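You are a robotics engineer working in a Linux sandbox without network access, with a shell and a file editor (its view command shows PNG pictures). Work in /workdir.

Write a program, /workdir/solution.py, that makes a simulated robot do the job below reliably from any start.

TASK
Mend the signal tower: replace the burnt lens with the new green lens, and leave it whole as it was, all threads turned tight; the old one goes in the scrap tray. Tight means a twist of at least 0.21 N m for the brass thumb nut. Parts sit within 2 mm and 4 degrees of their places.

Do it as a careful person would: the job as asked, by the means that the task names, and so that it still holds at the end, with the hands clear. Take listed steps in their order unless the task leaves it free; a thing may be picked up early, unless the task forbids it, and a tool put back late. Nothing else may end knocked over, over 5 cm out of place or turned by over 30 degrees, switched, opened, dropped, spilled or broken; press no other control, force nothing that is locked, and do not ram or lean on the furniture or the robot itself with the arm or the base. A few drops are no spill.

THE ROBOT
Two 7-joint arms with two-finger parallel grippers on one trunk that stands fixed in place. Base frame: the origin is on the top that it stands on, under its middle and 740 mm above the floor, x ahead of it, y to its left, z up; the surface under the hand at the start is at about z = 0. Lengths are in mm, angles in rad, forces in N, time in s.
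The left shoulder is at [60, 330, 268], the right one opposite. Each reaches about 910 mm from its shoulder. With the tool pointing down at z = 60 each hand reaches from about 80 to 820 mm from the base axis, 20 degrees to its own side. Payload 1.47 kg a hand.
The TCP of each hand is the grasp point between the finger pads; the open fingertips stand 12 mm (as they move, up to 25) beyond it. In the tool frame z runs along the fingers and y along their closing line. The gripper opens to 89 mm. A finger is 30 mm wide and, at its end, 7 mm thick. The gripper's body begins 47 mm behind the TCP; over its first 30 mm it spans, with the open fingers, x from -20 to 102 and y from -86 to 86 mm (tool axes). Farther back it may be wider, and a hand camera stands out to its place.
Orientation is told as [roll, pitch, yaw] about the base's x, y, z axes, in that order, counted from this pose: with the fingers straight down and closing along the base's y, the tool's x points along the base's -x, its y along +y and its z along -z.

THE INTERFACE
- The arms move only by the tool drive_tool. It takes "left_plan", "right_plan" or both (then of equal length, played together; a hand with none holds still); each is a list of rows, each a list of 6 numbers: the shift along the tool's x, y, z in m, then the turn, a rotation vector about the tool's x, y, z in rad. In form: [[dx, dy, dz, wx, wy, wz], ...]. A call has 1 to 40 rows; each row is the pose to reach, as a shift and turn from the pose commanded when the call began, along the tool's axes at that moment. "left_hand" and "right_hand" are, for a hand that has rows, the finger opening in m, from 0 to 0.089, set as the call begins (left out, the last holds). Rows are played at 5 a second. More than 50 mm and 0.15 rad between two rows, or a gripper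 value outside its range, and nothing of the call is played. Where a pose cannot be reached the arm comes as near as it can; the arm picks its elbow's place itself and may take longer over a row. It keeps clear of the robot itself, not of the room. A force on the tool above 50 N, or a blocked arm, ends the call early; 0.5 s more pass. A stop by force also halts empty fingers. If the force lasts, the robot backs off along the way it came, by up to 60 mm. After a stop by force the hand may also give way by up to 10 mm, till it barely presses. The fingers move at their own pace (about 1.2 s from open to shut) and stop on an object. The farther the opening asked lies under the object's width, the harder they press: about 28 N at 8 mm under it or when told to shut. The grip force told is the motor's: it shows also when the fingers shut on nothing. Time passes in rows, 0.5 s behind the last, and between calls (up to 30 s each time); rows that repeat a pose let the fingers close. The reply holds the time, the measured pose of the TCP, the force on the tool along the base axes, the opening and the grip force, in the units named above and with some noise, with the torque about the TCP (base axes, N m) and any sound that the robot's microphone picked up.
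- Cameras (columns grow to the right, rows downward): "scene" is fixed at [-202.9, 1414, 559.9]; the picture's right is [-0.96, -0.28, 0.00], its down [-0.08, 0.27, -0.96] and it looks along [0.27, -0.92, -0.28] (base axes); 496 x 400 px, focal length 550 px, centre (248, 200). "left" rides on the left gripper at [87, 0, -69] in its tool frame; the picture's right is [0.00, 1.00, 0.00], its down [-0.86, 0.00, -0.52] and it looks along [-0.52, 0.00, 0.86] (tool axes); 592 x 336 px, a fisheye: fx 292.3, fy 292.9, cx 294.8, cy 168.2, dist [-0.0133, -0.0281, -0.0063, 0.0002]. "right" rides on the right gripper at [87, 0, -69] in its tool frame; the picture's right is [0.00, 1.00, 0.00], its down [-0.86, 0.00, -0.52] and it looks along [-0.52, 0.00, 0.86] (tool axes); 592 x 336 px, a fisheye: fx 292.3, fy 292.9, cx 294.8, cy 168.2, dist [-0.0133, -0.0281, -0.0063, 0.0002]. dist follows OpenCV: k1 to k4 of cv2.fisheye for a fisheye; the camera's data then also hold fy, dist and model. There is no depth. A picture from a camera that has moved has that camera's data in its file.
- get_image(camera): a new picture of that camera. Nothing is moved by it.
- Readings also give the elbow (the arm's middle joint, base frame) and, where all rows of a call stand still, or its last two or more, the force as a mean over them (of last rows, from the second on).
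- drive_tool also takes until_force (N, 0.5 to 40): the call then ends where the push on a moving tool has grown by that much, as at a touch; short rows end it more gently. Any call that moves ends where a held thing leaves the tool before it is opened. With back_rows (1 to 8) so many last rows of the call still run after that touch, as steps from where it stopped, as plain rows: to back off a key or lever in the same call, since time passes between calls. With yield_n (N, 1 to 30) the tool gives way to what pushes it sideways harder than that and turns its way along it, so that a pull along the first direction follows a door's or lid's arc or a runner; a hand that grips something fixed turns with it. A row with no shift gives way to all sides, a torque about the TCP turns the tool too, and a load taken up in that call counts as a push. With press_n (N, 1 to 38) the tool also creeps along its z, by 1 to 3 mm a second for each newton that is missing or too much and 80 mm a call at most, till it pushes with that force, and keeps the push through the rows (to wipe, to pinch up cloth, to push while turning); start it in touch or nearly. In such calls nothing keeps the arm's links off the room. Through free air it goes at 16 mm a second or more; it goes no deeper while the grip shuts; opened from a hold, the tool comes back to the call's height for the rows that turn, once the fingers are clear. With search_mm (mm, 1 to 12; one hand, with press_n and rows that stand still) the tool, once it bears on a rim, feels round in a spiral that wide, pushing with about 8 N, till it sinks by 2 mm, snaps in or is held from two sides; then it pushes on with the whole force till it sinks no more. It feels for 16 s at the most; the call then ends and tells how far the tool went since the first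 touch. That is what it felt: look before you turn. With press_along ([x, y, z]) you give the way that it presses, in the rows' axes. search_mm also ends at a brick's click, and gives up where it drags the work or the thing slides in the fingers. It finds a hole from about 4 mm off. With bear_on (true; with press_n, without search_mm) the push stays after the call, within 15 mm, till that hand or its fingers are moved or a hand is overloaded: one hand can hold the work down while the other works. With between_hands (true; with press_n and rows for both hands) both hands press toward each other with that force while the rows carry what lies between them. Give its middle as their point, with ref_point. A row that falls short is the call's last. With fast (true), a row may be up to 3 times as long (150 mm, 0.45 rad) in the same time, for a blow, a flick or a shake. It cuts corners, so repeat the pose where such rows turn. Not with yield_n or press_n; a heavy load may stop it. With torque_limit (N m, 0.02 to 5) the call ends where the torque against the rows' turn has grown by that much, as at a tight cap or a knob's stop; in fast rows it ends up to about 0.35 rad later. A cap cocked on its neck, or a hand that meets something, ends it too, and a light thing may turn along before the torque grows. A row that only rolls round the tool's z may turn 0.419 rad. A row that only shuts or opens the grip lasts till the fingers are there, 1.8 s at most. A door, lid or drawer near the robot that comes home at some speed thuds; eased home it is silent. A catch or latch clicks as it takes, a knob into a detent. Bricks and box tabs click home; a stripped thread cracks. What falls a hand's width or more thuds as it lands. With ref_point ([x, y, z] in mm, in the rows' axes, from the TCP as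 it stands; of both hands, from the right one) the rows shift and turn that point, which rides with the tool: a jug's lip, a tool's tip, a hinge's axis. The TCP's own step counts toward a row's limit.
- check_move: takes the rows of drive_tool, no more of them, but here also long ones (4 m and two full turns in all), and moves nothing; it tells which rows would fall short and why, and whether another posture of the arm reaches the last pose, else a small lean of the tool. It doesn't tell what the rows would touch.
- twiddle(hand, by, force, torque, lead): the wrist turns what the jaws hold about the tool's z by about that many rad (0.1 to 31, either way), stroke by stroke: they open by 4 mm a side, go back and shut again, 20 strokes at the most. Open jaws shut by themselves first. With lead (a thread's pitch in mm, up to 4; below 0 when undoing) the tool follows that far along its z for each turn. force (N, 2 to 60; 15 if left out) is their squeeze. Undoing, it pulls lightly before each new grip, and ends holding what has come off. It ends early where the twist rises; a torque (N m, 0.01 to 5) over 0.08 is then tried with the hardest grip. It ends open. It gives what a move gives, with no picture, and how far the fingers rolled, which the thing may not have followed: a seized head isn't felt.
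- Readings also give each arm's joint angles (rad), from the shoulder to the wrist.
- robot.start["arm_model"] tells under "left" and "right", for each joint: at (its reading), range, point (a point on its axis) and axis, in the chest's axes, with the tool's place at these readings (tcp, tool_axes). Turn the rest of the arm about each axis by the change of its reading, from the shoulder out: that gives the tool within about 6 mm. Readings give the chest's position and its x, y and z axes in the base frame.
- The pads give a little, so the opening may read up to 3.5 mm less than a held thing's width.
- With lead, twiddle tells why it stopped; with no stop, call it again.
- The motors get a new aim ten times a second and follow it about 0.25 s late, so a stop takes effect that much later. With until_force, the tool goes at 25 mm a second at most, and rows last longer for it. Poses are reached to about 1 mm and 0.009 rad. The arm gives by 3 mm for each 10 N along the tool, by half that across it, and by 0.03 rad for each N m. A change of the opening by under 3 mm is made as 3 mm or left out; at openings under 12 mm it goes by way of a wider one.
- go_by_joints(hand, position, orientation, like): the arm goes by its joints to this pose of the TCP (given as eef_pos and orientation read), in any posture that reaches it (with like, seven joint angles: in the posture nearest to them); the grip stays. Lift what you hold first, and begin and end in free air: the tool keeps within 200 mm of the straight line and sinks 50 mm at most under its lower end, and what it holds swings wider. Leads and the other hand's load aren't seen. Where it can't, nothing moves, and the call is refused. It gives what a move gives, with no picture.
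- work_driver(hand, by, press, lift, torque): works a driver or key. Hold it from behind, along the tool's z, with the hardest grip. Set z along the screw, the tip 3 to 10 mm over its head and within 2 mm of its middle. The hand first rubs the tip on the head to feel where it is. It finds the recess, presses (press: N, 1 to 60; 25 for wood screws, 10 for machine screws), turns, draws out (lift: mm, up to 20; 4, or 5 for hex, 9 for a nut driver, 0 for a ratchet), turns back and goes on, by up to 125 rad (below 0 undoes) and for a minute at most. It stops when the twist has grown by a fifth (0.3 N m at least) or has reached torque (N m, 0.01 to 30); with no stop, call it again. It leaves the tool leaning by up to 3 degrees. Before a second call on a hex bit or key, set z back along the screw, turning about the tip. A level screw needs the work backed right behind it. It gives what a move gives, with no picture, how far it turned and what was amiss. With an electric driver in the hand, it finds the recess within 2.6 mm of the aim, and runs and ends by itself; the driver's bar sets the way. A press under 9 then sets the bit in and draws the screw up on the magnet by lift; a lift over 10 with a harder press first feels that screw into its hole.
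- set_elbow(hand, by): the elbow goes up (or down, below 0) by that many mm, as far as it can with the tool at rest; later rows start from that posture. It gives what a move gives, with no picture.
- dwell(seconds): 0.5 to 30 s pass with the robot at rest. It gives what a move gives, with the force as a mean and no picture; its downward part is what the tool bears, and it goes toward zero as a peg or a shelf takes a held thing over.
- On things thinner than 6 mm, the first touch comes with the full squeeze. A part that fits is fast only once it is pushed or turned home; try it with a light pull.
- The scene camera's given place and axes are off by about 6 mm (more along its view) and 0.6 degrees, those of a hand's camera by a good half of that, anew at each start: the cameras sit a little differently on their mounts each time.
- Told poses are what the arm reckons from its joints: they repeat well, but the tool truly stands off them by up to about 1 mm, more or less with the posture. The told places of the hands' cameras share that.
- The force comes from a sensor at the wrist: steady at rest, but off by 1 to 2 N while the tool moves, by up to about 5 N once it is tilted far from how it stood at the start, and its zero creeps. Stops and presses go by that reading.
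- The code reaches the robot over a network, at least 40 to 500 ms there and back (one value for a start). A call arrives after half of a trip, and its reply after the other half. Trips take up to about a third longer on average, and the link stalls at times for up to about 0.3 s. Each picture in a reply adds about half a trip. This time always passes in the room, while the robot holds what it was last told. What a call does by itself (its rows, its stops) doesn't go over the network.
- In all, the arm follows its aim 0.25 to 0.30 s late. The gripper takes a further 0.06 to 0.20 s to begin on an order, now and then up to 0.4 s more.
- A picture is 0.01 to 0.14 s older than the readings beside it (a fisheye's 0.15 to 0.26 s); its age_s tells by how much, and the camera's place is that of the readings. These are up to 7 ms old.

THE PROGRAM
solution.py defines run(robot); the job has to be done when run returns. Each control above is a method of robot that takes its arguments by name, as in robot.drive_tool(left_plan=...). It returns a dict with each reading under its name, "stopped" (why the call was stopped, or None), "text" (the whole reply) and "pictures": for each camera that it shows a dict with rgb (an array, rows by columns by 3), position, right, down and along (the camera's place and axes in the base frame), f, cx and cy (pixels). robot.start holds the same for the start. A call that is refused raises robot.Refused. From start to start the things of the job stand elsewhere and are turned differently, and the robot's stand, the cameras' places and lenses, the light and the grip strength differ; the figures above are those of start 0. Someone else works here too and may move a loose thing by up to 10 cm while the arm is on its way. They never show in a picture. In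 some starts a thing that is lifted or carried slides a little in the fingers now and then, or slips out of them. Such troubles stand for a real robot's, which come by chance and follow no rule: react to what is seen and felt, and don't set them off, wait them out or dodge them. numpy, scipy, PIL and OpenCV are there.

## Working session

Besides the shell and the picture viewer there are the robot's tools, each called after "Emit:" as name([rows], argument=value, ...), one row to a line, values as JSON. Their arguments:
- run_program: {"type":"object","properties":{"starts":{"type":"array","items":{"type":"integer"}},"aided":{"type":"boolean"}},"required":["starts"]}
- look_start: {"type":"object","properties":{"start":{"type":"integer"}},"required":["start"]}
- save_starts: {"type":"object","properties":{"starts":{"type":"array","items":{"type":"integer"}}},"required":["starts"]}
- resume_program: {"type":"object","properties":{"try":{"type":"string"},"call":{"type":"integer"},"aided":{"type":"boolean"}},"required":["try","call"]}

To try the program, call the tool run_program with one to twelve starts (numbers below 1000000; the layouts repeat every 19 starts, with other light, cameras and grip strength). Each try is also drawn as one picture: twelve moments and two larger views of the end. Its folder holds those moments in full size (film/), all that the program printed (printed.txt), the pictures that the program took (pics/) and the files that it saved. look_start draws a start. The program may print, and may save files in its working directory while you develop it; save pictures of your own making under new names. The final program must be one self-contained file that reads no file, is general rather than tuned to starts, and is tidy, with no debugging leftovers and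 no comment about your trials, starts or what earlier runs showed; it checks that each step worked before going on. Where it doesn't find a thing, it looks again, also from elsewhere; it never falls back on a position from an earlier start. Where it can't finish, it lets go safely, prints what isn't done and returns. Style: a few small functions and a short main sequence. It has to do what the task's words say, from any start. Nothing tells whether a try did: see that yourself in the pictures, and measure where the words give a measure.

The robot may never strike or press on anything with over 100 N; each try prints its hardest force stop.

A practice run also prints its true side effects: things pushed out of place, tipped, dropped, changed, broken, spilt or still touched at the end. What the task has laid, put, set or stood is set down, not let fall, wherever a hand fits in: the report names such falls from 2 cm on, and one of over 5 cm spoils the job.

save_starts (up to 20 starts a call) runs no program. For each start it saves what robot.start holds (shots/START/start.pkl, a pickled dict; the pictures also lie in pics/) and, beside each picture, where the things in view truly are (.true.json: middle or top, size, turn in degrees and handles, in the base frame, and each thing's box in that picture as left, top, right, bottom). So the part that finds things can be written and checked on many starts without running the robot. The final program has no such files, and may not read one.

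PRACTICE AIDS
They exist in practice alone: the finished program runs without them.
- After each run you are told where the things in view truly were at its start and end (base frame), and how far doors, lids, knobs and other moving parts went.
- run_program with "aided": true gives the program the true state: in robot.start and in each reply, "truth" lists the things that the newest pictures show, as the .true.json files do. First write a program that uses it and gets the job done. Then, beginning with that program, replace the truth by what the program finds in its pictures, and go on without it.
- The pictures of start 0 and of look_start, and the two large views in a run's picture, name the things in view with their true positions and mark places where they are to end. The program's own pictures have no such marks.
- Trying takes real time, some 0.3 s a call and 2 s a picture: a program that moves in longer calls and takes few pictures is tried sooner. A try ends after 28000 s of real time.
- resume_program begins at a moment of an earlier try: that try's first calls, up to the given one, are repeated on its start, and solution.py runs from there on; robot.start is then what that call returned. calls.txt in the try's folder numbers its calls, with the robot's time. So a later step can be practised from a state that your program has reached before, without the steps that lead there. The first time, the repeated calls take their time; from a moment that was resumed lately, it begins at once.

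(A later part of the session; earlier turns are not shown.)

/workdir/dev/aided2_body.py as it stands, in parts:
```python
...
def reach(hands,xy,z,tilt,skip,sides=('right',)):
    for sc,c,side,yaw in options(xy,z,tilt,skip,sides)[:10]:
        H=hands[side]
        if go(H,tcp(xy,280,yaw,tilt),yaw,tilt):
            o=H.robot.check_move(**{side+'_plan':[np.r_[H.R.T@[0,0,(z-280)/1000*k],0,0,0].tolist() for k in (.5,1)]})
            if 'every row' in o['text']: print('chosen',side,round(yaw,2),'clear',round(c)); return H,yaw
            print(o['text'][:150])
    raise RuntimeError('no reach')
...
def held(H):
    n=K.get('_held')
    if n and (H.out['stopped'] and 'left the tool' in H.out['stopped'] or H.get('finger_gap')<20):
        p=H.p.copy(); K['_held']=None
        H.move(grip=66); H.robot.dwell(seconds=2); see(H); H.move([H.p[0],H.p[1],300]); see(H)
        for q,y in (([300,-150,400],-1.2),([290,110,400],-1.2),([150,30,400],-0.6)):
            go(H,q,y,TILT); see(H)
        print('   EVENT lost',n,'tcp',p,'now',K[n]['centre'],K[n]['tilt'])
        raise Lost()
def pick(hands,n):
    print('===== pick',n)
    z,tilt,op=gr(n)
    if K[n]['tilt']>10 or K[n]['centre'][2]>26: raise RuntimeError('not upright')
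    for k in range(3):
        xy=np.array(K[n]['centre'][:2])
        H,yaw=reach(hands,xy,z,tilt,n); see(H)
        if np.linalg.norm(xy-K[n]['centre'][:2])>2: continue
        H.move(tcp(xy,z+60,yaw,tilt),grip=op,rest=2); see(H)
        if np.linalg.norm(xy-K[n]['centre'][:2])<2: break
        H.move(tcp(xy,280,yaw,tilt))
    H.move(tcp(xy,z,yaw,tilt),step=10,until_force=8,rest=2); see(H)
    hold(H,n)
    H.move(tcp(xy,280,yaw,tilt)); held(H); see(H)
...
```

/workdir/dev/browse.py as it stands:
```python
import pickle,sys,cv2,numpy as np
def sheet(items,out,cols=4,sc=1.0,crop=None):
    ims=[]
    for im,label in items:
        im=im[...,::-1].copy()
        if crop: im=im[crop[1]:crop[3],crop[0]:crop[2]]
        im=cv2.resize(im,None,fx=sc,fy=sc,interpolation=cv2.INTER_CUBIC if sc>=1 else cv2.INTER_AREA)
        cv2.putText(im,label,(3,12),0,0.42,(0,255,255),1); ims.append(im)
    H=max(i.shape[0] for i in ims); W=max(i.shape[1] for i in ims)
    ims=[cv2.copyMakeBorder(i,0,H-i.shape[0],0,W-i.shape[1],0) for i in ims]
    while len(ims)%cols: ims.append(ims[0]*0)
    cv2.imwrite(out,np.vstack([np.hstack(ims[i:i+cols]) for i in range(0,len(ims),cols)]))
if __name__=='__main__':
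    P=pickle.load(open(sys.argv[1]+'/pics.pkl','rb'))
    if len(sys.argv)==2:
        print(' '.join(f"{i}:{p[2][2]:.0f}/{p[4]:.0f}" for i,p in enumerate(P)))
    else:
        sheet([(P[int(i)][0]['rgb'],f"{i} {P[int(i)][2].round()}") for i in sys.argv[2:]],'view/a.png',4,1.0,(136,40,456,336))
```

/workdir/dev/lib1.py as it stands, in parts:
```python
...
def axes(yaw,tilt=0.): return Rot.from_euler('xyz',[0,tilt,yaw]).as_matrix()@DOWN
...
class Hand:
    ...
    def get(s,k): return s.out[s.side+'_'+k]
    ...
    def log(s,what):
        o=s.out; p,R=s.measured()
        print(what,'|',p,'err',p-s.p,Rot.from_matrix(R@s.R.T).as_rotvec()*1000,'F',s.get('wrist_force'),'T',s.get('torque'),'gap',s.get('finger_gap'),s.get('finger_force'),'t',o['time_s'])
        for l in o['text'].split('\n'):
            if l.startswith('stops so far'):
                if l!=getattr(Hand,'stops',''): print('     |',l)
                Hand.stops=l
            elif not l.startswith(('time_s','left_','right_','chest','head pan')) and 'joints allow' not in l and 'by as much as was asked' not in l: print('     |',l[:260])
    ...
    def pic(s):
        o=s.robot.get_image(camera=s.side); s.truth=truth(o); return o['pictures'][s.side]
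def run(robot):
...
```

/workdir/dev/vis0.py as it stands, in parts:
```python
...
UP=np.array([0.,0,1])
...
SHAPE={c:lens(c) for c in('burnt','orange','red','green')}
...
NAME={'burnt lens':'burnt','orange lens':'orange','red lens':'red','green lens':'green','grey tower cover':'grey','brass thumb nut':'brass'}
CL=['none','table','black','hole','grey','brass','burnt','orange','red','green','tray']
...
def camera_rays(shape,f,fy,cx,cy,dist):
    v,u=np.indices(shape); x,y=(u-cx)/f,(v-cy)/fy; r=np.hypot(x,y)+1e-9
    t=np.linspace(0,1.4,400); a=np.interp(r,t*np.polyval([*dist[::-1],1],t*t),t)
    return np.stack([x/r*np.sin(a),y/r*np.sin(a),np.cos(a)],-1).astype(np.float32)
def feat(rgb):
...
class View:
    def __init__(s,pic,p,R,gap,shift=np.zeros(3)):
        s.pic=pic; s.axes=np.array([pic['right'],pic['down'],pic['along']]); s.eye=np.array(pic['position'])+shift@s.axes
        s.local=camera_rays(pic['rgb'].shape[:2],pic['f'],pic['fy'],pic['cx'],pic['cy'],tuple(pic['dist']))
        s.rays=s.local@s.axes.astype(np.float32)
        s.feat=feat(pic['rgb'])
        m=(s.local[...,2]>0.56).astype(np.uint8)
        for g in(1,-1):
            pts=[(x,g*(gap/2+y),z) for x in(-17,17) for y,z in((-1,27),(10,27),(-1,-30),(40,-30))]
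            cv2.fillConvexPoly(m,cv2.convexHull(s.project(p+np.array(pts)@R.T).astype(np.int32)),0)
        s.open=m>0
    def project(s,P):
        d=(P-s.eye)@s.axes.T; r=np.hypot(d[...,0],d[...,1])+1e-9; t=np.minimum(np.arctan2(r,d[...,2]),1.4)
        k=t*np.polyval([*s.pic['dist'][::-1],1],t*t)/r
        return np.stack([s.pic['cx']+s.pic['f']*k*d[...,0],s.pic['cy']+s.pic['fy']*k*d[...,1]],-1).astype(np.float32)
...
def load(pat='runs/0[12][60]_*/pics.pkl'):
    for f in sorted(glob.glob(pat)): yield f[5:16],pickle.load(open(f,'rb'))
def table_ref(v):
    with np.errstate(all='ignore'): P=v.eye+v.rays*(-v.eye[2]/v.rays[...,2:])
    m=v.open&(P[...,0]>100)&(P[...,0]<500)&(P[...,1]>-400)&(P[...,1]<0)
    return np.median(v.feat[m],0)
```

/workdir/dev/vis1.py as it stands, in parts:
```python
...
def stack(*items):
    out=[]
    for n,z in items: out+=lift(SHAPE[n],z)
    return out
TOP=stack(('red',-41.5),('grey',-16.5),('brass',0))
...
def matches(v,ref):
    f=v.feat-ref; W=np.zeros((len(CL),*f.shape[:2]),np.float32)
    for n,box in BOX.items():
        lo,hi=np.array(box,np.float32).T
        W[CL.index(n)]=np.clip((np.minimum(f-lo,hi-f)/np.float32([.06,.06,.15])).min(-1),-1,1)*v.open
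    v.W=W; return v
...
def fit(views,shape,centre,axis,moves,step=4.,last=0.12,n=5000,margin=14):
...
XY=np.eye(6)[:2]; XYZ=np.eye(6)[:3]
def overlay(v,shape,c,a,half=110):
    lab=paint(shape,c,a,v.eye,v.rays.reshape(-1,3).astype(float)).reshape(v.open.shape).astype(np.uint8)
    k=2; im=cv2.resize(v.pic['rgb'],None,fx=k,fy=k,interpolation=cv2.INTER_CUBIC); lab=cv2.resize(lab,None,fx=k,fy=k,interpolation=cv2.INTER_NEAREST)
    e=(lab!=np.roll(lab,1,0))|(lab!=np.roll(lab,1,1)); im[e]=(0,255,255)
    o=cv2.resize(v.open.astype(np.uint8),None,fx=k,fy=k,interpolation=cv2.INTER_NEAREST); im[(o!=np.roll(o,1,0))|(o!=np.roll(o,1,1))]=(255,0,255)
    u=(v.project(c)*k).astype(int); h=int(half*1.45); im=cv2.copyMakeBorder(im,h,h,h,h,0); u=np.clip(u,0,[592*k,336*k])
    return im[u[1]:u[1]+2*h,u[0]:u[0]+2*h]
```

View /workdir/view/a.png

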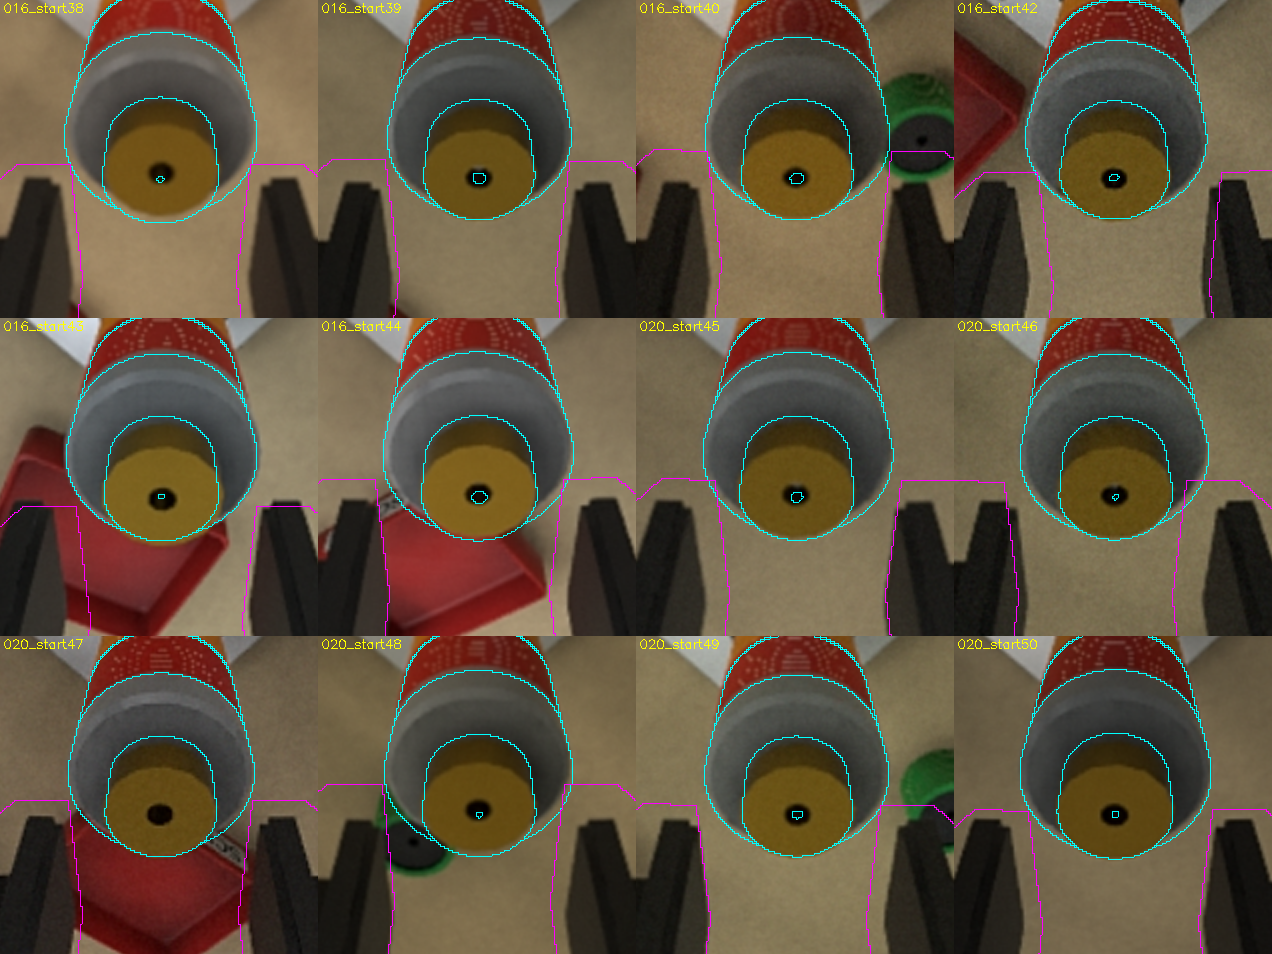

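```bash
cd /workdir; sed -i 's/return np.stack(\[x\/r\*np.sin(a),y\/r\*np.sin(a),np.cos(a)\],-1).astype(np.float32)/return np.stack([x\/r*np.sin(a),y\/r*np.sin(a),np.cos(a)],-1)/; s/s.rays=s.local@s.axes.astype(np.float32)/s.rays=s.local@s.axes/' dev/vis0.py
sed -i "s/s.axes=np.array(\[pic\['right'\],pic\['down'\],pic\['along'\]\]);/s.axes=Rot.from_matrix([pic['right'],pic['down'],pic['along']]).as_matrix();/; s/^UP=/from scipy.spatial.transform import Rotation as Rot\nUP=/" dev/vis0.py
cat >> dev/vis1.py <<'E'
def raymoves(v,c):
    d=(c-v.eye)/np.linalg.norm(c-v.eye); return np.array([np.r_[v.axes[0],0,0,0],np.r_[np.cross(d,v.axes[0]),0,0,0],np.r_[3*d,0,0,0]])
E
cat > /tmp/cal.py <<'E'
import sys,time; sys.path.insert(0,'dev')
from vis1 import *
from browse import sheet
S={}; ims=[]; E={}
for name,P in load():
    ref=table_ref(View(P[0][0],*P[0][2:])); T=np.r_[P[3][1]['brass thumb nut']['centre'][:2],173.5]
    t0=time.time(); A=[];b=[];q=[]
    for i in(3,4,5):
        v=matches(View(P[i][0],*P[i][2:]),ref); c,a,qq,ev=fit([v],TOP,T+[2,2,0],UP,raymoves(v,T),n=12000,margin=4); q.append(qq)
        A.append(np.c_[np.eye(3),-v.axes.T]); b.append(c)
    A=np.vstack(A); b=np.concatenate(b)
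    A2=np.delete(A,2,1); b2=b-A[:,2]*173.5
    x=np.linalg.lstsq(A2,b2,rcond=None)[0]; S[name]=(x[2:],x[:2]); sh=x[2:]
    print(name,'Terr',x[:2]-T[:2],'shift',x[2:],'res',np.abs(A2@x-b2).reshape(-1,3).max(0),'q',np.array(q),ev,round(time.time()-t0,1))
    for i,(pic,tr,p,R,gap) in enumerate(P):
        for n,t in tr.items():
            if n not in NAME: continue
            c0=np.array(t['centre']); d=c0-p; k=NAME[n]
            if np.hypot(*d[:2])>10: continue
            if c0[2]<25 and 80<p[2]<100 and gap>35 and t['tilt']<1:
                v=matches(View(pic,p,R,gap,sh),ref); c0[2]=SHAPE[k][-2][1] if k in('grey','brass') else 20
                c,a,qq,ev=fit([v],SHAPE[k],c0+[3,-3,0],UP,XY); e=c-c0; u=v.axes[0]
                E.setdefault('hover '+k,[]).append([e@u,e@np.cross(u,UP),0,0,qq])
            if 205<p[2]<222 and -45<d[2]<0 and (47<gap<51 or gap<29) and c0[2]>170 and np.hypot(*d[:2])<9 and t['tilt']<8 and (k=='brass')==(gap<29):
                v=matches(View(pic,p,R,gap,sh),ref); y=R[:,1]; m=raymoves(v,c0)
                c,a,qq,ev=fit([v],SHAPE[k],c0+[1,-1,2],UP,[*m,np.r_[0,0,0,y*0.04]]); e=c-c0; u=v.axes[0]
                E.setdefault('hand '+k,[]).append([e@u,e@np.cross(u,UP),e[2],np.degrees(np.cross(UP,a)@y),qq])
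                if t['tilt']>0: print('   tilted',k,t['tilt'],np.degrees(np.arccos(a[2])).round(1),e)
                if len(ims)<12 and name=='020_start47': ims.append((overlay(v,SHAPE[k],c,a),name))
for k,v in sorted(E.items()):
    v=np.array(v); print(k.ljust(13),len(v),'mean',v.mean(0),'sd',v.std(0),'max',np.abs(v-v.mean(0)).max(0))
pickle.dump(S,open('/tmp/shift.pkl','wb')); sheet(ims[:12],'view/a.png',4)
E
python3 /tmp/cal.py
```

```text
016_start38 Terr [-0.61  0.66] shift [-0.19  1.57 -1.81] res [0.57 0.31 1.56] q [0.76 0.75 0.74] 67 0.5
   tilted burnt 1 0.6 [ 0.22 -0.2   4.02]
   tilted orange 4 1.7 [ 1.21 -0.5   2.72]
   tilted brass 1 9.4 [ 3.64 -2.66 -2.35]
016_start39 Terr [ 1.02 -0.14] shift [ 0.06  0.34 -3.35] res [0.43 0.48 0.61] q [0.76 0.71 0.75] 57 0.4
   tilted brass 2 3.6 [ 0.12  9.14 -7.47]
016_start40 Terr [ 0.38 -0.65] shift [ 0.71 -1.82 -4.01] res [0.12 0.23 0.27] q [0.74 0.62 0.71] 60 0.4
016_start42 Terr [0.12 0.39] shift [ 4.76  2.29 -5.33] res [0.24 0.15 0.79] q [0.78 0.77 0.76] 68 0.5
   tilted grey 1 32.4 [  5.49  -5.75 -10.31]
   tilted brass 1 0.0 [ 5.13 -5.07 -4.9 ]
016_start43 Terr [-0.5   1.41] shift [1.19 5.39 5.77] res [0.19 0.13 1.9 ] q [0.77 0.77 0.77] 74 0.4
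016_start44 Terr [-0.17 -0.44] shift [-2.47  0.72 -0.4 ] res [0.43 0.36 0.54] q [0.79 0.74 0.77] 58 0.4
020_start45 Terr [-0.13 -0.97] shift [2.39 1.39 0.62] res [0.29 0.37 0.46] q [0.78 0.76 0.74] 62 0.4
020_start46 Terr [-0.09  0.35] shift [-4.74  0.33 -0.11] res [0.32 0.24 0.93] q [0.77 0.73 0.75] 56 0.4
   tilted brass 1 38.1 [ 1.16  3.67 -2.89]
   tilted grey 1 1.4 [ 1.14 -1.32 -4.01]
   tilted brass 1 1.1 [ 6.11 -6.31 -7.57]
020_start47 Terr [-0.31  0.25] shift [ 0.28 -0.02 -3.68] res [0.16 0.29 0.64] q [0.77 0.8  0.75] 68 0.4
020_start48 Terr [ 0.01 -0.3 ] shift [-1.67 -1.92 -2.74] res [0.39 0.22 0.49] q [0.76 0.74 0.74] 71 0.4
   tilted burnt 2 0.9 [ 0.65 -1.39  3.58]
   tilted red 2 1.1 [ 0.4  -0.95  3.43]
020_start49 Terr [-0.21 -0.76] shift [-2.18  1.53 -2.67] res [0.49 0.37 1.72] q [0.75 0.75 0.73] 69 0.4
   tilted brass 1 13.6 [ 1.21  7.47 -6.55]
020_start50 Terr [-0.65  0.19] shift [1.13 3.   1.15] res [0.3  0.15 0.42] q [0.76 0.75 0.77] 72 0.4
   tilted brass 1 23.3 [ 0.55  7.14 -5.92]
   tilted grey 1 2.9 [ 1.19 -2.28 -4.22]
020_start51 Terr [ 0.35 -0.08] shift [0.98 2.46 1.08] res [0.21 0.25 0.75] q [0.77 0.74 0.76] 69 0.4
020_start52 Terr [ 1.33 -0.77] shift [-1.49  5.93 -4.93] res [0.22 0.24 0.58] q [0.62 0.66 0.73] 68 0.5
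   tilted brass 1 6.1 [ 7.93 -7.26 -7.78]
020_start53 Terr [-0.3  -0.64] shift [-2.    0.34 -1.32] res [0.18 0.09 0.48] q [0.78 0.76 0.76] 68 0.4
020_start54 Terr [-0.35 -0.01] shift [5.55 2.19 2.33] res [0.36 0.2  0.94] q [0.77 0.77 0.78] 56 0.5
020_start55 Terr [0.18 0.84] shift [-2.31  1.35 -6.07] res [0.3  0.23 0.29] q [0.73 0.63 0.72] 72 0.4
   tilted brass 1 2.0 [ 5.82 -4.4  -4.9 ]
020_start56 Terr [-0.26  0.31] shift [ 0.86 -3.11  1.83] res [0.14 0.1  0.59] q [0.7  0.65 0.73] 68 0.4
   tilted brass 1 6.3 [ 4.32 -4.32 -2.86]
hand brass    17 mean [ 0.02  6.97 -4.85 -2.18  0.91] sd [ 0.53  1.95  1.88 11.43  0.02] max [ 1.13  3.77  3.1  33.2   0.05]
hand burnt    15 mean [ 0.13  1.97  2.89 -3.7   0.71] sd [0.67 1.01 1.06 2.98 0.05] max [1.58 1.81 2.06 7.6  0.11]
hand green    12 mean [-0.21  1.03  2.19 -0.29  0.87] sd [0.44 0.63 1.24 1.79 0.04] max [0.86 1.33 2.04 3.08 0.11]
hand grey     29 mean [-0.01  2.49 -3.82 -4.62  0.93] sd [0.46 2.88 3.21 9.35 0.03] max [ 1.25  6.29  7.71 26.09  0.07]
hand orange   28 mean [ 0.05  1.74  2.05 -2.38  0.74] sd [0.52 0.78 1.19 2.   0.04] max [1.36 1.97 2.78 5.26 0.12]
hand red      28 mean [ 0.02  0.95  3.03 -0.49  0.82] sd [0.57 0.59 0.87 1.53 0.04] max [1.49 1.35 1.76 4.31 0.1 ]
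hover brass   15 mean [0.07 1.07 0.   0.   0.82] sd [0.59 0.7  0.   0.   0.02] max [1.08 1.18 0.   0.   0.04]
hover green   15 mean [0.09 0.86 0.   0.   0.89] sd [0.67 0.75 0.   0.   0.03] max [1.46 1.47 0.   0.   0.07]
hover grey    12 mean [-0.14 -0.26  0.    0.    0.81] sd [0.62 0.85 0.   0.   0.04] max [1.11 1.63 0.   0.   0.09]
hover orange  12 mean [0.23 1.01 0.   0.   0.67] sd [0.78 0.56 0.   0.   0.08] max [1.23 0.99 0.   0.   0.22]
hover red     12 mean [0.16 0.93 0.   0.   0.75] sd [0.69 0.53 0.   0.   0.03] max [1.34 1.43 0.   0.   0.05]
```

View /workdir/view/a.png

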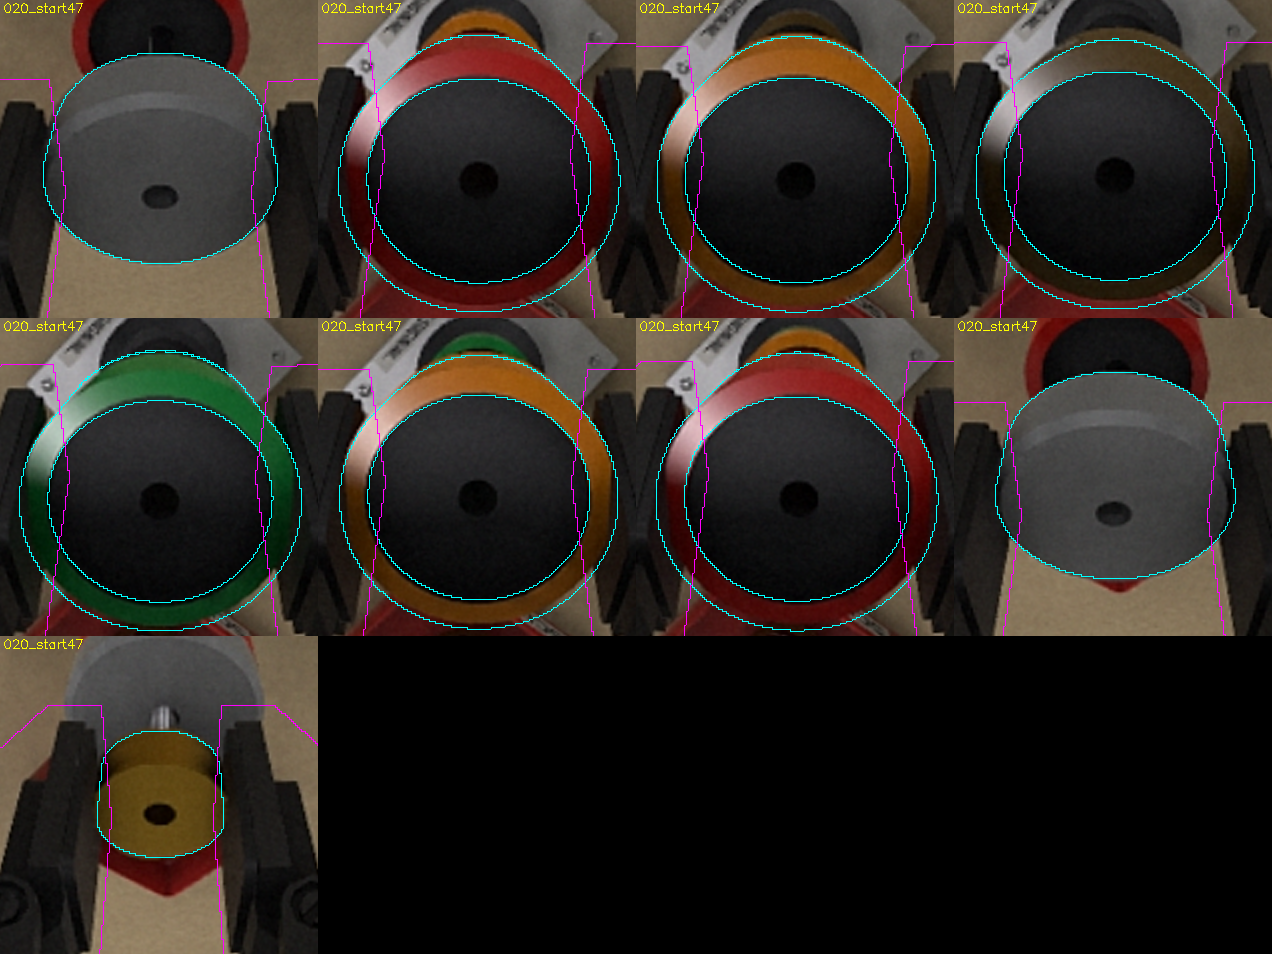

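```bash
cd /workdir; cat >> dev/vis1.py <<'E'
CELL=5
GRID=np.stack(np.meshgrid(np.arange(-100,600,CELL),np.arange(-500,500,CELL),indexing='ij'),-1).astype(float)
def plan(v,name,z):
    uv=v.project(np.dstack([GRID,np.full(GRID.shape[:2],z)]))
    return cv2.remap(np.maximum(v.W[CL.index(name)],0),uv,None,cv2.INTER_LINEAR)
E
cat > /tmp/map.py <<'E'
import sys,time; sys.path.insert(0,'dev')
from vis1 import *
from browse import sheet
ims=[]
for name,P in load():
    ref=table_ref(View(P[0][0],*P[0][2:])); V=[matches(View(P[i][0],*P[i][2:]),ref) for i in range(3)]
    tab=np.max([plan(v,'table',0) for v in V],0); red=np.max([plan(v,'red',20) for v in V],0); gr=np.max([plan(v,'green',20) for v in V],0)
    seen=np.max([cv2.remap(v.open.astype(np.float32),v.project(np.dstack([GRID,0*GRID[...,0]])),None,1) for v in V],0)
    im=np.dstack([np.maximum(tab*.6,red),np.maximum(tab*.6,gr),np.maximum(tab*.6,1-seen)]); im=(im[::-1,::-1]*255).astype(np.uint8).copy()
    K={}
    for i in range(3): K.update(P[i][1])
    if 'leaflet' in K:
        t=K['leaflet']; c=np.array(t['centre'][:2]); a=np.radians(t['yaw']); u=np.array([np.cos(a),np.sin(a)]); w=np.array([-u[1],u[0]])
        q=np.array([c+i*u*t['size'][0]/2+j*w*t['size'][1]/2 for i,j in((1,1),(1,-1),(-1,-1),(-1,1))]); cv2.polylines(im,[np.c_[(495-q[:,1])/5,(595-q[:,0])/5].astype(np.int32)],True,(255,255,0))
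    ims.append((im,name))
sheet(ims[6:],'view/a.png',4,1.6)
E
python3 /tmp/map.py
```

```text
(no output)
```

View /workdir/view/a.png

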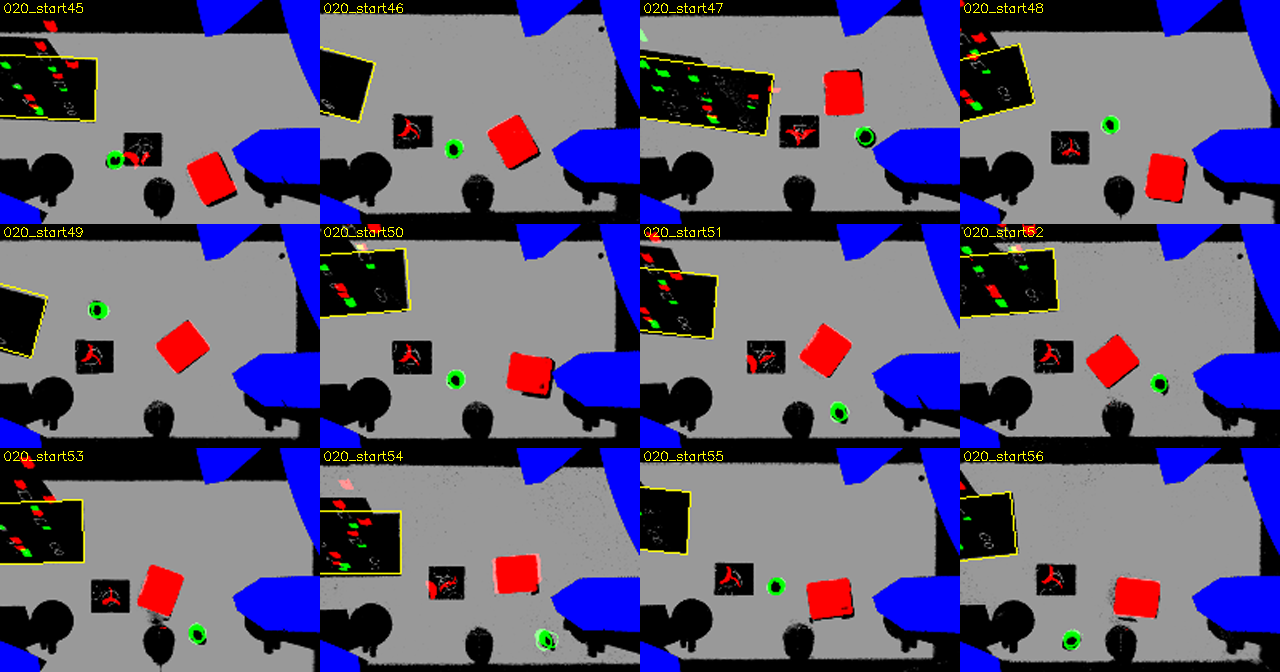

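```bash
cd /workdir; cat > /tmp/seat.py <<'E'
import sys,time; sys.path.insert(0,'dev')
from vis1 import *
from browse import sheet
S=pickle.load(open('/tmp/shift.pkl','rb')); ims=[]; E={}
SEAT=dict(burnt=60,green=60,orange=96,red=132,grey=157,brass=173.5)
for name,P in load():
    ref=table_ref(View(P[0][0],*P[0][2:])); sh,T=S[name]
    for i,(pic,tr,p,R,gap) in enumerate(P):
        if np.hypot(*(p[:2]-T))>8 or gap<35 or 45<gap<55: continue
        for k,z in SEAT.items():
            n=[a for a,b in NAME.items() if b==k][0]
            if abs(p[2]-z-(19.5 if k in('grey','brass') else 15))>2.5 or (k=='brass')!=(gap<45): continue
            if k=='burnt' and i>len(P)*.5 or k=='green' and i<len(P)*.5: continue
            v=matches(View(pic,p,R,gap,sh),ref); c0=np.r_[T,z]
            c,a,q,ev=fit([v],SHAPE[k],c0+[0,0,1],UP,raymoves(v,c0),step=2,n=8000); e=c-c0; u=v.axes[0]
            c1,a,q1,ev=fit([v],SHAPE[k],c0+[0,0,1],UP,XYZ[2:],n=8000)
            E.setdefault(k,[]).append([e@u,e@np.cross(u,UP),e[2],q,c1[2]-z,q1])
            if len(ims)<12 and name=='020_start52': ims.append((overlay(v,SHAPE[k],c,a),name))
for k,v in sorted(E.items()):
    v=np.array(v); print(k.ljust(7),len(v),'mean',v.mean(0),'sd',v.std(0),'max',np.abs(v-v.mean(0)).max(0))
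sheet(ims[:12],'view/a.png',4)
E
python3 /tmp/seat.py; grep -h "EVENT slide" runs/0[12][60]_*/log.txt | cut -c1-110 | awk '!s[$3 $4 $5 $6 $7 $8 $9 $10]++' | head -50
```

```text
brass   48 mean [ 0.05  7.27 -4.76  0.89  1.55  0.69] sd [0.63 3.16 3.75 0.07 0.9  0.1 ] max [ 3.2  19.31 22.85  0.37  2.45  0.52]
burnt   12 mean [0.06 0.62 2.48 0.54 3.96 0.51] sd [0.5  0.42 1.32 0.03 1.19 0.03] max [0.91 1.22 2.42 0.07 2.33 0.08]
green   14 mean [0.13 0.98 1.65 0.54 2.68 0.5 ] sd [0.56 0.63 1.08 0.25 1.88 0.25] max [1.23 1.11 2.97 0.44 5.68 0.42]
grey    28 mean [ 0.07  2.29 -2.71  0.95 -0.56  0.87] sd [0.45 0.44 0.47 0.03 0.54 0.04] max [1.1  1.21 0.98 0.1  1.57 0.11]
orange  27 mean [0.19 0.86 1.51 0.56 3.12 0.51] sd [0.55 0.42 0.76 0.04 0.96 0.05] max [1.1  1.35 1.48 0.11 2.37 0.12]
red     27 mean [0.17 0.81 2.56 0.72 3.69 0.67] sd [0.49 0.43 0.92 0.04 1.09 0.05] max [1.18 0.94 2.12 0.15 2.44 0.17]
   EVENT slide brass thumb nut [-0.6  0.1 -0.7] tilt 1 tcp [ 410.6 -220.1   62.2]
   EVENT slide red lens [-0.6 -1.1 -2.6] tilt 2 tcp [410.6 -66.1 279.7]
   EVENT slide red lens [ 0.4 -3.7 -6.1] tilt 5 tcp [410.6 -65.5  70.2]
   EVENT slide orange lens [ 0.6 -0.8 -2.4] tilt 2 tcp [189.  196.1 279.5]
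   EVENT slide orange lens [-0.7 -0.7 -3. ] tilt 2 tcp [410.7  13.5 280.1]
   EVENT slide orange lens [-0.3 -1.9 -4. ] tilt 2 tcp [410.3  14.7  70.1]
   EVENT slide orange lens [-0.9  0.1 -1.1] tilt 0 tcp [188.5 196.2 280.2]
   EVENT slide grey tower cover [ 0.   0.5 -0.5] tilt 1 tcp [185.  200.5 177. ]
   EVENT slide brass thumb nut [-0.3  0.6  1.2] tilt 1 tcp [185.3 199.4 208.3]
   EVENT slide red lens [-0.2 -1.6 -0.2] tilt 0 tcp [188.8  -3.2 280.3]
   EVENT slide red lens [-0.5  0.2  0.5] tilt 0 tcp [ 410.5 -234.3  279.6]
   EVENT slide grey tower cover [-0.8  0.4 -1.3] tilt 0 tcp [186.8  -0.4 280.8]
   EVENT slide red lens [ 1.9 -0.1 -2.7] tilt 2 tcp [138.7 146.4 279.8]
   EVENT slide red lens [-0.1 -1.1 -3.1] tilt 2 tcp [410.1 -64.1 280.2]
   EVENT slide red lens [-0.2 -1.3 -3.3] tilt 2 tcp [410.2 -64.9  70.4]
   EVENT slide burnt lens [ 0.6 -0.  -4.1] tilt 2 tcp [139.  146.3 219.2]
   EVENT slide burnt lens [ 0.5  0.1 -4.3] tilt 2 tcp [139.1 146.2 279.4]
   EVENT slide burnt lens [ 1.   0.7 -5.3] tilt 4 tcp [  48.1 -143.7  279.4]
   EVENT slide burnt lens [ 2.  -0.2 -6.9] tilt 4 tcp [  48.1 -143.8   74. ]
   EVENT slide red lens [ 0.6 -0.8 -2.6] tilt 2 tcp [410.4 -65.4 280.7]
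   EVENT slide red lens [ 0.9 -0.4 -3.7] tilt 2 tcp [137.7 146.7 279.8]
   EVENT slide red lens [ 1.6 -1.4 -3.7] tilt 2 tcp [138.  146.7 221.8]
   EVENT slide red lens [ 0.7 -0.5 -3.4] tilt 2 tcp [137.9 146.8 151.5]
   EVENT slide brass thumb nut [ 0.1  0.8 -2.7] tilt 0 tcp [ 409.9 -220.8  280.2]
   EVENT slide grey tower cover [0.2 0.  1.7] tilt 0 tcp [184.8 200.  279.8]
   EVENT slide grey tower cover [-0.5  1.1  0.2] tilt 0 tcp [ 410.5 -141.1  280.3]
   EVENT slide grey tower cover [-0.5  1.4  0.5] tilt 0 tcp [ 410.5 -141.4  280. ]
   EVENT slide grey tower cover [-0.7 -0.4  0.1] tilt 0 tcp [ 409.7 -139.6   63.4]
   EVENT slide orange lens [-0.4  1.9  0.3] tilt 0 tcp [410.3  12.8 279.8]
   EVENT slide orange lens [0.4 0.5 0.2] tilt 0 tcp [409.6  14.3  69.9]
   EVENT slide brass thumb nut [0.  0.2 1.6] tilt 2 tcp [185.   99.8 202.9]
   EVENT slide brass thumb nut [-0.2  0.2  1.3] tilt 2 tcp [185.2  99.8 280.2]
   EVENT slide brass thumb nut [ 0.5  0.3 -1.3] tilt 1 tcp [ 415.5 -159.3  279.8]
   EVENT slide grey tower cover [0.  0.3 1.5] tilt 0 tcp [185.  199.7 279. ]
   EVENT slide grey tower cover [-0.1 -2.1 -0.3] tilt 0 tcp [ 410.1 -138.9  279.8]
   EVENT slide orange lens [ 1.7 -0.5 -3.3] tilt 3 tcp [188.9 195.8 280.4]
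   EVENT slide orange lens [ 0.3 -1.5 -3.3] tilt 3 tcp [409.7  14.3 280.4]
   EVENT slide orange lens [-0.5 -2.  -2.9] tilt 3 tcp [410.5  14.8  70. ]
   EVENT slide red lens [-1. -1. -0.] tilt 0 tcp [188.6 197.3 280.1]
   EVENT slide red lens [ 0.6 -0.2 -0.1] tilt 0 tcp [189.1 196.4 218.2]
   EVENT slide brass thumb nut [-0.5  0.3  0.9] tilt 1 tcp [185.5 199.7 210.6]
   EVENT slide grey tower cover [-0.2 -0.3  0.2] tilt 0 tcp [ 409.2 -139.7   63.3]
   EVENT slide red lens [-1.4  0.9  0.4] tilt 0 tcp [410.4 -64.1 279.7]
   EVENT slide orange lens [ 0.9 -0.1 -0.9] tilt 0 tcp [187.7 196.4 218. ]
   EVENT slide grey tower cover [ 1.7 -1.1 -0.6] tilt 0 tcp [183.3 201.1 280.1]
   EVENT slide brass thumb nut [ 0.1  1.2 -0.6] tilt 1 tcp [ 409.9 -220.2  280.1]
   EVENT slide brass thumb nut [-0.3  0.5 -2. ] tilt 1 tcp [ 410.3 -220.5   61.5]
   EVENT slide grey tower cover [-0.7  0.9 -0.8] tilt 0 tcp [ 410.7 -141.9  280.3]
   EVENT slide red lens [ 0.1  0.1 -2.5] tilt 2 tcp [409.9 -66.3 279.6]
   EVENT slide red lens [-0.5 -1.  -3.1] tilt 2 tcp [410.5 -65.2  70.2]
```

View /workdir/view/a.png

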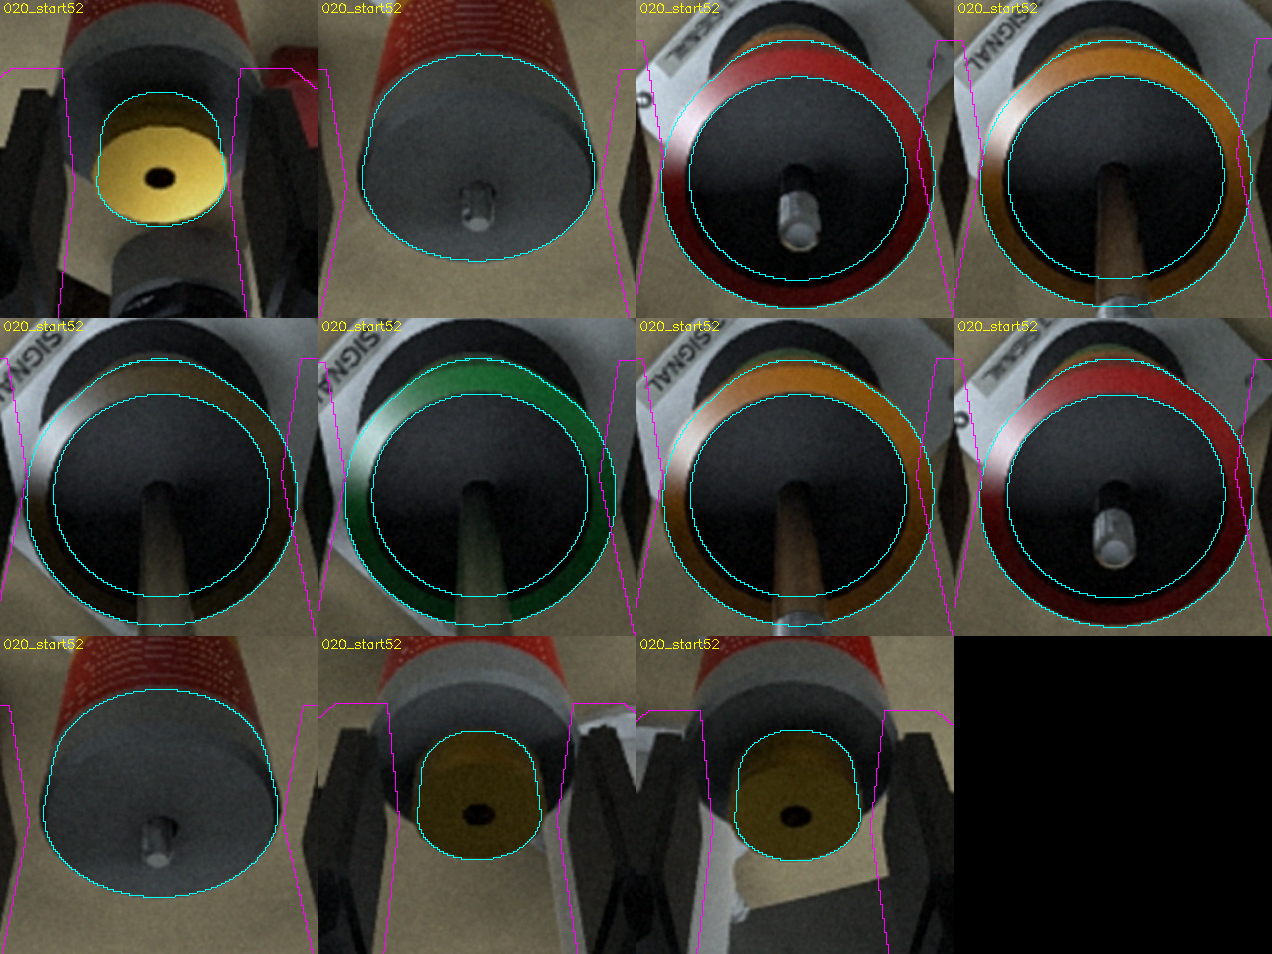

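```bash
cd /workdir; cat > dev/main.py <<'E'
"""Mend the signal tower: swap its burnt lens for the green one.

Lengths are in mm and angles in rad, in the base frame. The right hand does the work
and its camera does the looking. A pose is [x, y, z, yaw, tilt]: the hand leans by
`tilt` toward the direction `yaw`.
"""
import cv2
import numpy as np
from scipy.spatial.transform import Rotation

UP = np.array([0.0, 0.0, 1.0])
LEAN = 0.52                    # the tilt at which the camera looks straight down
BACKWARD, FORWARD = -0.57, 1.0  # two tilts a quarter turn apart
HUB = [290, -80, 300, -1.5, LEAN]
LOOKOUTS = [[300, -150, 400, -1.2, LEAN], [290, 110, 400, -1.2, LEAN],
            [150, 30, 400, -0.6, LEAN], [200, -130, 400, -0.3, LEAN],
            [330, 260, 400, -2.4, LEAN], [130, 160, 400, -0.3, LEAN]]
SHOULDER = np.array([60.0, -330.0])
MAST_FOOT = [(0, 0, 55, 120), (50, 0, 35, 120)]  # obstacles are (x, y, radius, height)
PILLARS = [(-30, 0, 40, 700), (60, 330, 90, 700), (60, -330, 90, 700)]
STROKE = (-3.4, -0.5)          # the yaws between which the nut is turned
TORQUE = 0.35                  # N m, well over the 0.21 that count as tight
TRIES = 8

# Ranges of log(red/green), log(blue/green) and log(brightness), less the table's own.
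COLOURS = {
    'table': ((-0.09, 0.09), (-0.1, 0.11), (-1.2, 1)),
    'black': ((-0.35, 0.15), (0.08, 1), (-9, -0.6)),
    'grey': ((-0.3, 0.05), (0.11, 1), (-1.15, 0.1)),
    'brass': ((-0.1, 0.32), (-9, -0.33), (-9, 9)),
    'burnt': ((-0.03, 0.3), (-0.6, -0.08), (-9, -0.15)),
    'orange': ((0.2, 0.7), (-9, -0.42), (-9, 9)),
    'red': ((0.45, 9), (-0.4, 9), (-9, 9)),
    'green': ((-9, -0.33), (-9, 0.1), (-9, 9)),
}
INDEX = {colour: i for i, colour in enumerate([None, *COLOURS])}
CELL = 5
GRID = np.stack(np.meshgrid(np.arange(-100, 600, CELL), np.arange(-500, 500, CELL),
                            indexing='ij'), -1).astype(float)


class Mishap(Exception):
    """A step went wrong and can be tried again."""


class Stuck(Exception):
    """The job cannot go on."""


class Part:
    """A round part of the tower, and where it is believed to be."""

    def __init__(self, name, colour, profile, seat, tilt, grip):
        self.name, self.colour = name, colour
        self.profile = profile  # corners (radius, height, colour from there on)
        self.seat = seat        # the height of its middle in the tower
        self.tilt, self.grip = tilt, np.array(grip)  # TCP from its middle, at yaw 0
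        self.radius, self.half = np.max([corner[:2] for corner in profile], axis=0)
        self.centre, self.axis = None, UP

    def rest_height(self, axis):
        return self.half * abs(axis[2]) + self.radius * np.hypot(*axis[:2])


def lens(colour, seat):
    profile = [(0, -20, 'black'), (20, -20, 'black'), (20, -16, 'black'), (25, -16, 'black'),
               (25, -14, colour), (25, 20, colour), (20.5, 20, colour), (20.5, 16, 'black'),
               (0, 16, None)]
    # The lean keeps the palm clear of the rod.
    return Part(f'{colour} lens', colour, profile, seat, LEAN, (5.2, 0, 15.1))


def tower_parts():
    """The nut, the cover and the red, orange, burnt and green lenses."""
    nut = [(0, -7.5, 'brass'), (13.8, -7.5, 'brass'), (13.8, 7.5, 'brass'), (0, 7.5, None)]
    cover = [(0, -9, 'grey'), (20, -9, 'grey'), (20, -5, 'grey'), (25, -5, 'grey'),
             (25, 9, 'grey'), (0, 9, None)]
    return [Part('nut', 'brass', nut, 173.5, 0, (0, 0, 19.5)),
            Part('cover', 'grey', cover, 157, 0, (0, 0, 19.5)),
            lens('red', 132), lens('orange', 96), lens('burnt', 60), lens('green', 60)]


def tool_axes(yaw, tilt):
    return Rotation.from_euler('yz', [tilt, yaw]).as_matrix() @ np.diag([-1.0, 1.0, -1.0])


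def level(heading):
    return np.array([np.cos(heading), np.sin(heading), 0.0])


# ---------------------------------------------------------------- seeing

class View:
    """A picture of the hand's camera: each pixel's ray, and its match (-1 to 1) to each colour."""

    def __init__(self, picture, camera_shift, fingers):
        self.axes = Rotation.from_matrix([picture[k] for k in ('right', 'down', 'along')]).as_matrix()
        self.eye = picture['position'] + camera_shift @ self.axes
        self.focal = np.array([picture['f'], picture['fy']])
        self.middle = np.array([picture['cx'], picture['cy']])
        self.distortion = np.array(picture['dist'], float)
        flat = (np.dstack(np.indices(picture['rgb'].shape[:2])[::-1]) - self.middle) / self.focal
        radius = np.linalg.norm(flat, axis=2, keepdims=True) + 1e-9
        angles = np.linspace(0, 1.4, 400)
        angle = np.interp(radius, self.bend(angles), angles)
        self.rays = np.dstack([flat / radius * np.sin(angle), np.cos(angle)]) @ self.axes
        clear = (angle[..., 0] < 0.97).astype(np.uint8)
        for corners in fingers:
            cv2.fillConvexPoly(clear, cv2.convexHull(self.project(corners).astype(np.int32)), 0)
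        self.clear = clear > 0
        logs = np.log(picture['rgb'].astype(np.float32) + 8)
        self.tone = np.dstack([logs[..., 0] - logs[..., 1], logs[..., 2] - logs[..., 1], logs.max(2)])
        self.match = np.zeros((len(INDEX), *clear.shape), np.float32)

    def bend(self, angle):
        return angle * np.polyval([*self.distortion[::-1], 1], angle ** 2)

    def project(self, points):
        local = (points - self.eye) @ self.axes.T
        radius = np.linalg.norm(local[..., :2], axis=-1, keepdims=True) + 1e-9
        angle = np.minimum(np.arctan2(radius, local[..., 2:]), 1.4)
        return (self.middle + self.focal * local[..., :2] / radius * self.bend(angle)).astype(np.float32)

    def classify(self, table_tone):
        tone = self.tone - table_tone
        for colour, ranges in COLOURS.items():
            low, high = np.float32(ranges).T
            inside = np.minimum(tone - low, high - tone) / np.float32([0.06, 0.06, 0.15])
            self.match[INDEX[colour]] = np.clip(inside.min(2), -1, 1) * self.clear

    def from_above(self, image, z):
        """The image laid out on GRID, as if all in it were at the height z."""
        pixels = self.project(np.dstack([GRID, np.full(GRID.shape[:2], z)]))
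        return cv2.remap(image.astype(np.float32), pixels, None, cv2.INTER_LINEAR)


def colour_maps(views, colour, z):
    return np.array([v.from_above(v.match[INDEX[colour]], z) for v in views]).clip(0)


def paint(profile, centre, axis, eye, rays):
    """The index of the colour that each ray would show of a round body; 0 where it misses."""
    offset = eye - centre
    height, climb = offset @ axis, rays @ axis
    a, b, c = 1 - climb ** 2, rays @ offset - height * climb, offset @ offset - height ** 2
    nearest, shown = np.full(len(rays), np.inf), np.zeros(len(rays), int)
    with np.errstate(all='ignore'):
        for (r0, z0, colour), (r1, z1, _) in zip(profile, profile[1:]):
            if z0 == z1:
                reach = (z0 - height) / climb
                square = np.abs((a * reach + 2 * b) * reach + c)
                hit = (square - r0 ** 2) * (square - r1 ** 2) <= 0
            else:
                reach = (-b - np.sign(z1 - z0) * np.sqrt(b * b - a * (c - r0 ** 2))) / a
                hit = (height + reach * climb - z0) * (height + reach * climb - z1) <= 0
            hit &= (reach < nearest) & (colour is not None)
            nearest[hit], shown[hit] = reach[hit], INDEX[colour]
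    return shown


def fit(views, profile, starts, shifts=np.eye(3)[:2], turns=(), samples=6000):
    """Moves a body from each (centre, axis) till it matches the views best.

    Returns the best one's quality (up to 1), centre and axis."""
    size = max(np.hypot(r, z) for r, z, _ in profile) + 14
    patches = []
    for view in views:
        toward = starts[0][0] - view.eye
        distance = np.linalg.norm(toward)
        near = view.clear & (view.rays @ toward > distance * np.cos(size / distance))
        chosen = np.random.default_rng(0).permutation(np.flatnonzero(near))[:samples]
        patches.append((view.eye, view.rays.reshape(-1, 3)[chosen],
                        view.match.reshape(len(INDEX), -1)[:, chosen]))

    def judge(centre, axis):
        total = area = 0
        for eye, rays, match in patches:
            shown = paint(profile, centre, axis, eye, rays)
            total += match[shown, np.arange(len(shown))].sum()
            area += np.count_nonzero(shown)
        return total, area, centre, axis

    def climb(best):
        step = 4.0
        while step > 0.1:
            before = best[0]
            for shift, turn in [(s, 0 * UP) for s in shifts] + [(0 * UP, t / 25) for t in turns]:
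                for way in (step, -step):
                    axis = best[3] + way * np.cross(turn, best[3])
                    trial = judge(best[2] + way * shift, axis / np.linalg.norm(axis))
                    if trial[0] > best[0]:
                        best = trial
                        break
            step /= 1 if best[0] > before else 2
        return best

    total, area, centre, axis = max((climb(judge(*s)) for s in starts), key=lambda r: r[0])
    return total / max(area, 100), centre, axis


def blobs(plan, allowed, count):
    """The places of the strongest part-sized blobs in a map."""
    strength = (cv2.GaussianBlur(plan, (0, 0), 2.8) - cv2.GaussianBlur(plan, (0, 0), 7)) * allowed
    peaks = (strength == cv2.dilate(strength, np.ones((9, 9)))) & (strength > 0.03)
    return GRID[peaks][np.argsort(-strength[peaks])[:count]]


def identify(views, part, xy):
    """Fits a part near xy standing, upside down or lying; returns quality, centre and axis."""
    axes = [UP] + [level(heading) for heading in np.arange(8) * np.pi / 4]
    if part.colour != 'brass':
        axes.append(-UP)
    starts = [(np.r_[xy, part.rest_height(axis)], axis) for axis in axes]
    return fit(views, part.profile, starts, turns=[UP], samples=2500)


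def bulky(mask, width):
    disc = cv2.getStructuringElement(cv2.MORPH_ELLIPSE, (width // CELL | 1,) * 2)
    return cv2.morphologyEx(mask.astype(np.uint8), cv2.MORPH_OPEN, disc) > 0


def distance_to(xy):
    return np.linalg.norm(GRID - xy[:2], axis=2)


# ---------------------------------------------------------------- moving

def wrist_bearing(pose):
    """The direction and distance of the wrist from the arm's base."""
    offset = pose[:2] + 247 * np.sin(pose[4]) * level(pose[3])[:2] - SHOULDER
    return np.arctan2(offset[1], offset[0]), np.linalg.norm(offset)


def unwound(pose):
    """The pose with its yaw counted as the last joint turns; its stop lies at the wrist's bearing."""
    pose = np.array(pose, float)
    bearing = wrist_bearing(pose)[0]
    pose[3] = bearing - (bearing - pose[3]) % (2 * np.pi)
    return pose


def between(start, end, step):
    change = np.subtract(end, start)
    count = max(1, np.linalg.norm(change[:3]) / step, np.linalg.norm(change[3:]) / 0.12)
    return np.linspace(start, end, int(np.ceil(count)) + 1)[1:]


class Hand:
    """The right hand and its camera."""

    def __init__(self, robot):
        self.robot = robot
        self.load = None      # the held part's middle, in the tool frame
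        self.width = 0        # the finger gap on that part
        self.camera_shift = np.zeros(3)
        self.table_tone = None
        self.note(robot.start)

    def note(self, reply, aim=None):
        """Keeps track of the commanded pose: `aim`, drawn toward the measured one."""
        self.reply, self.gap = reply, reply['right_finger_gap']
        self.tcp = np.array(reply['right_eef_pos'], float)
        self.axes = Rotation.from_euler('xyz', reply['right_orientation']).as_matrix() @ tool_axes(0, 0)
        if aim is None:
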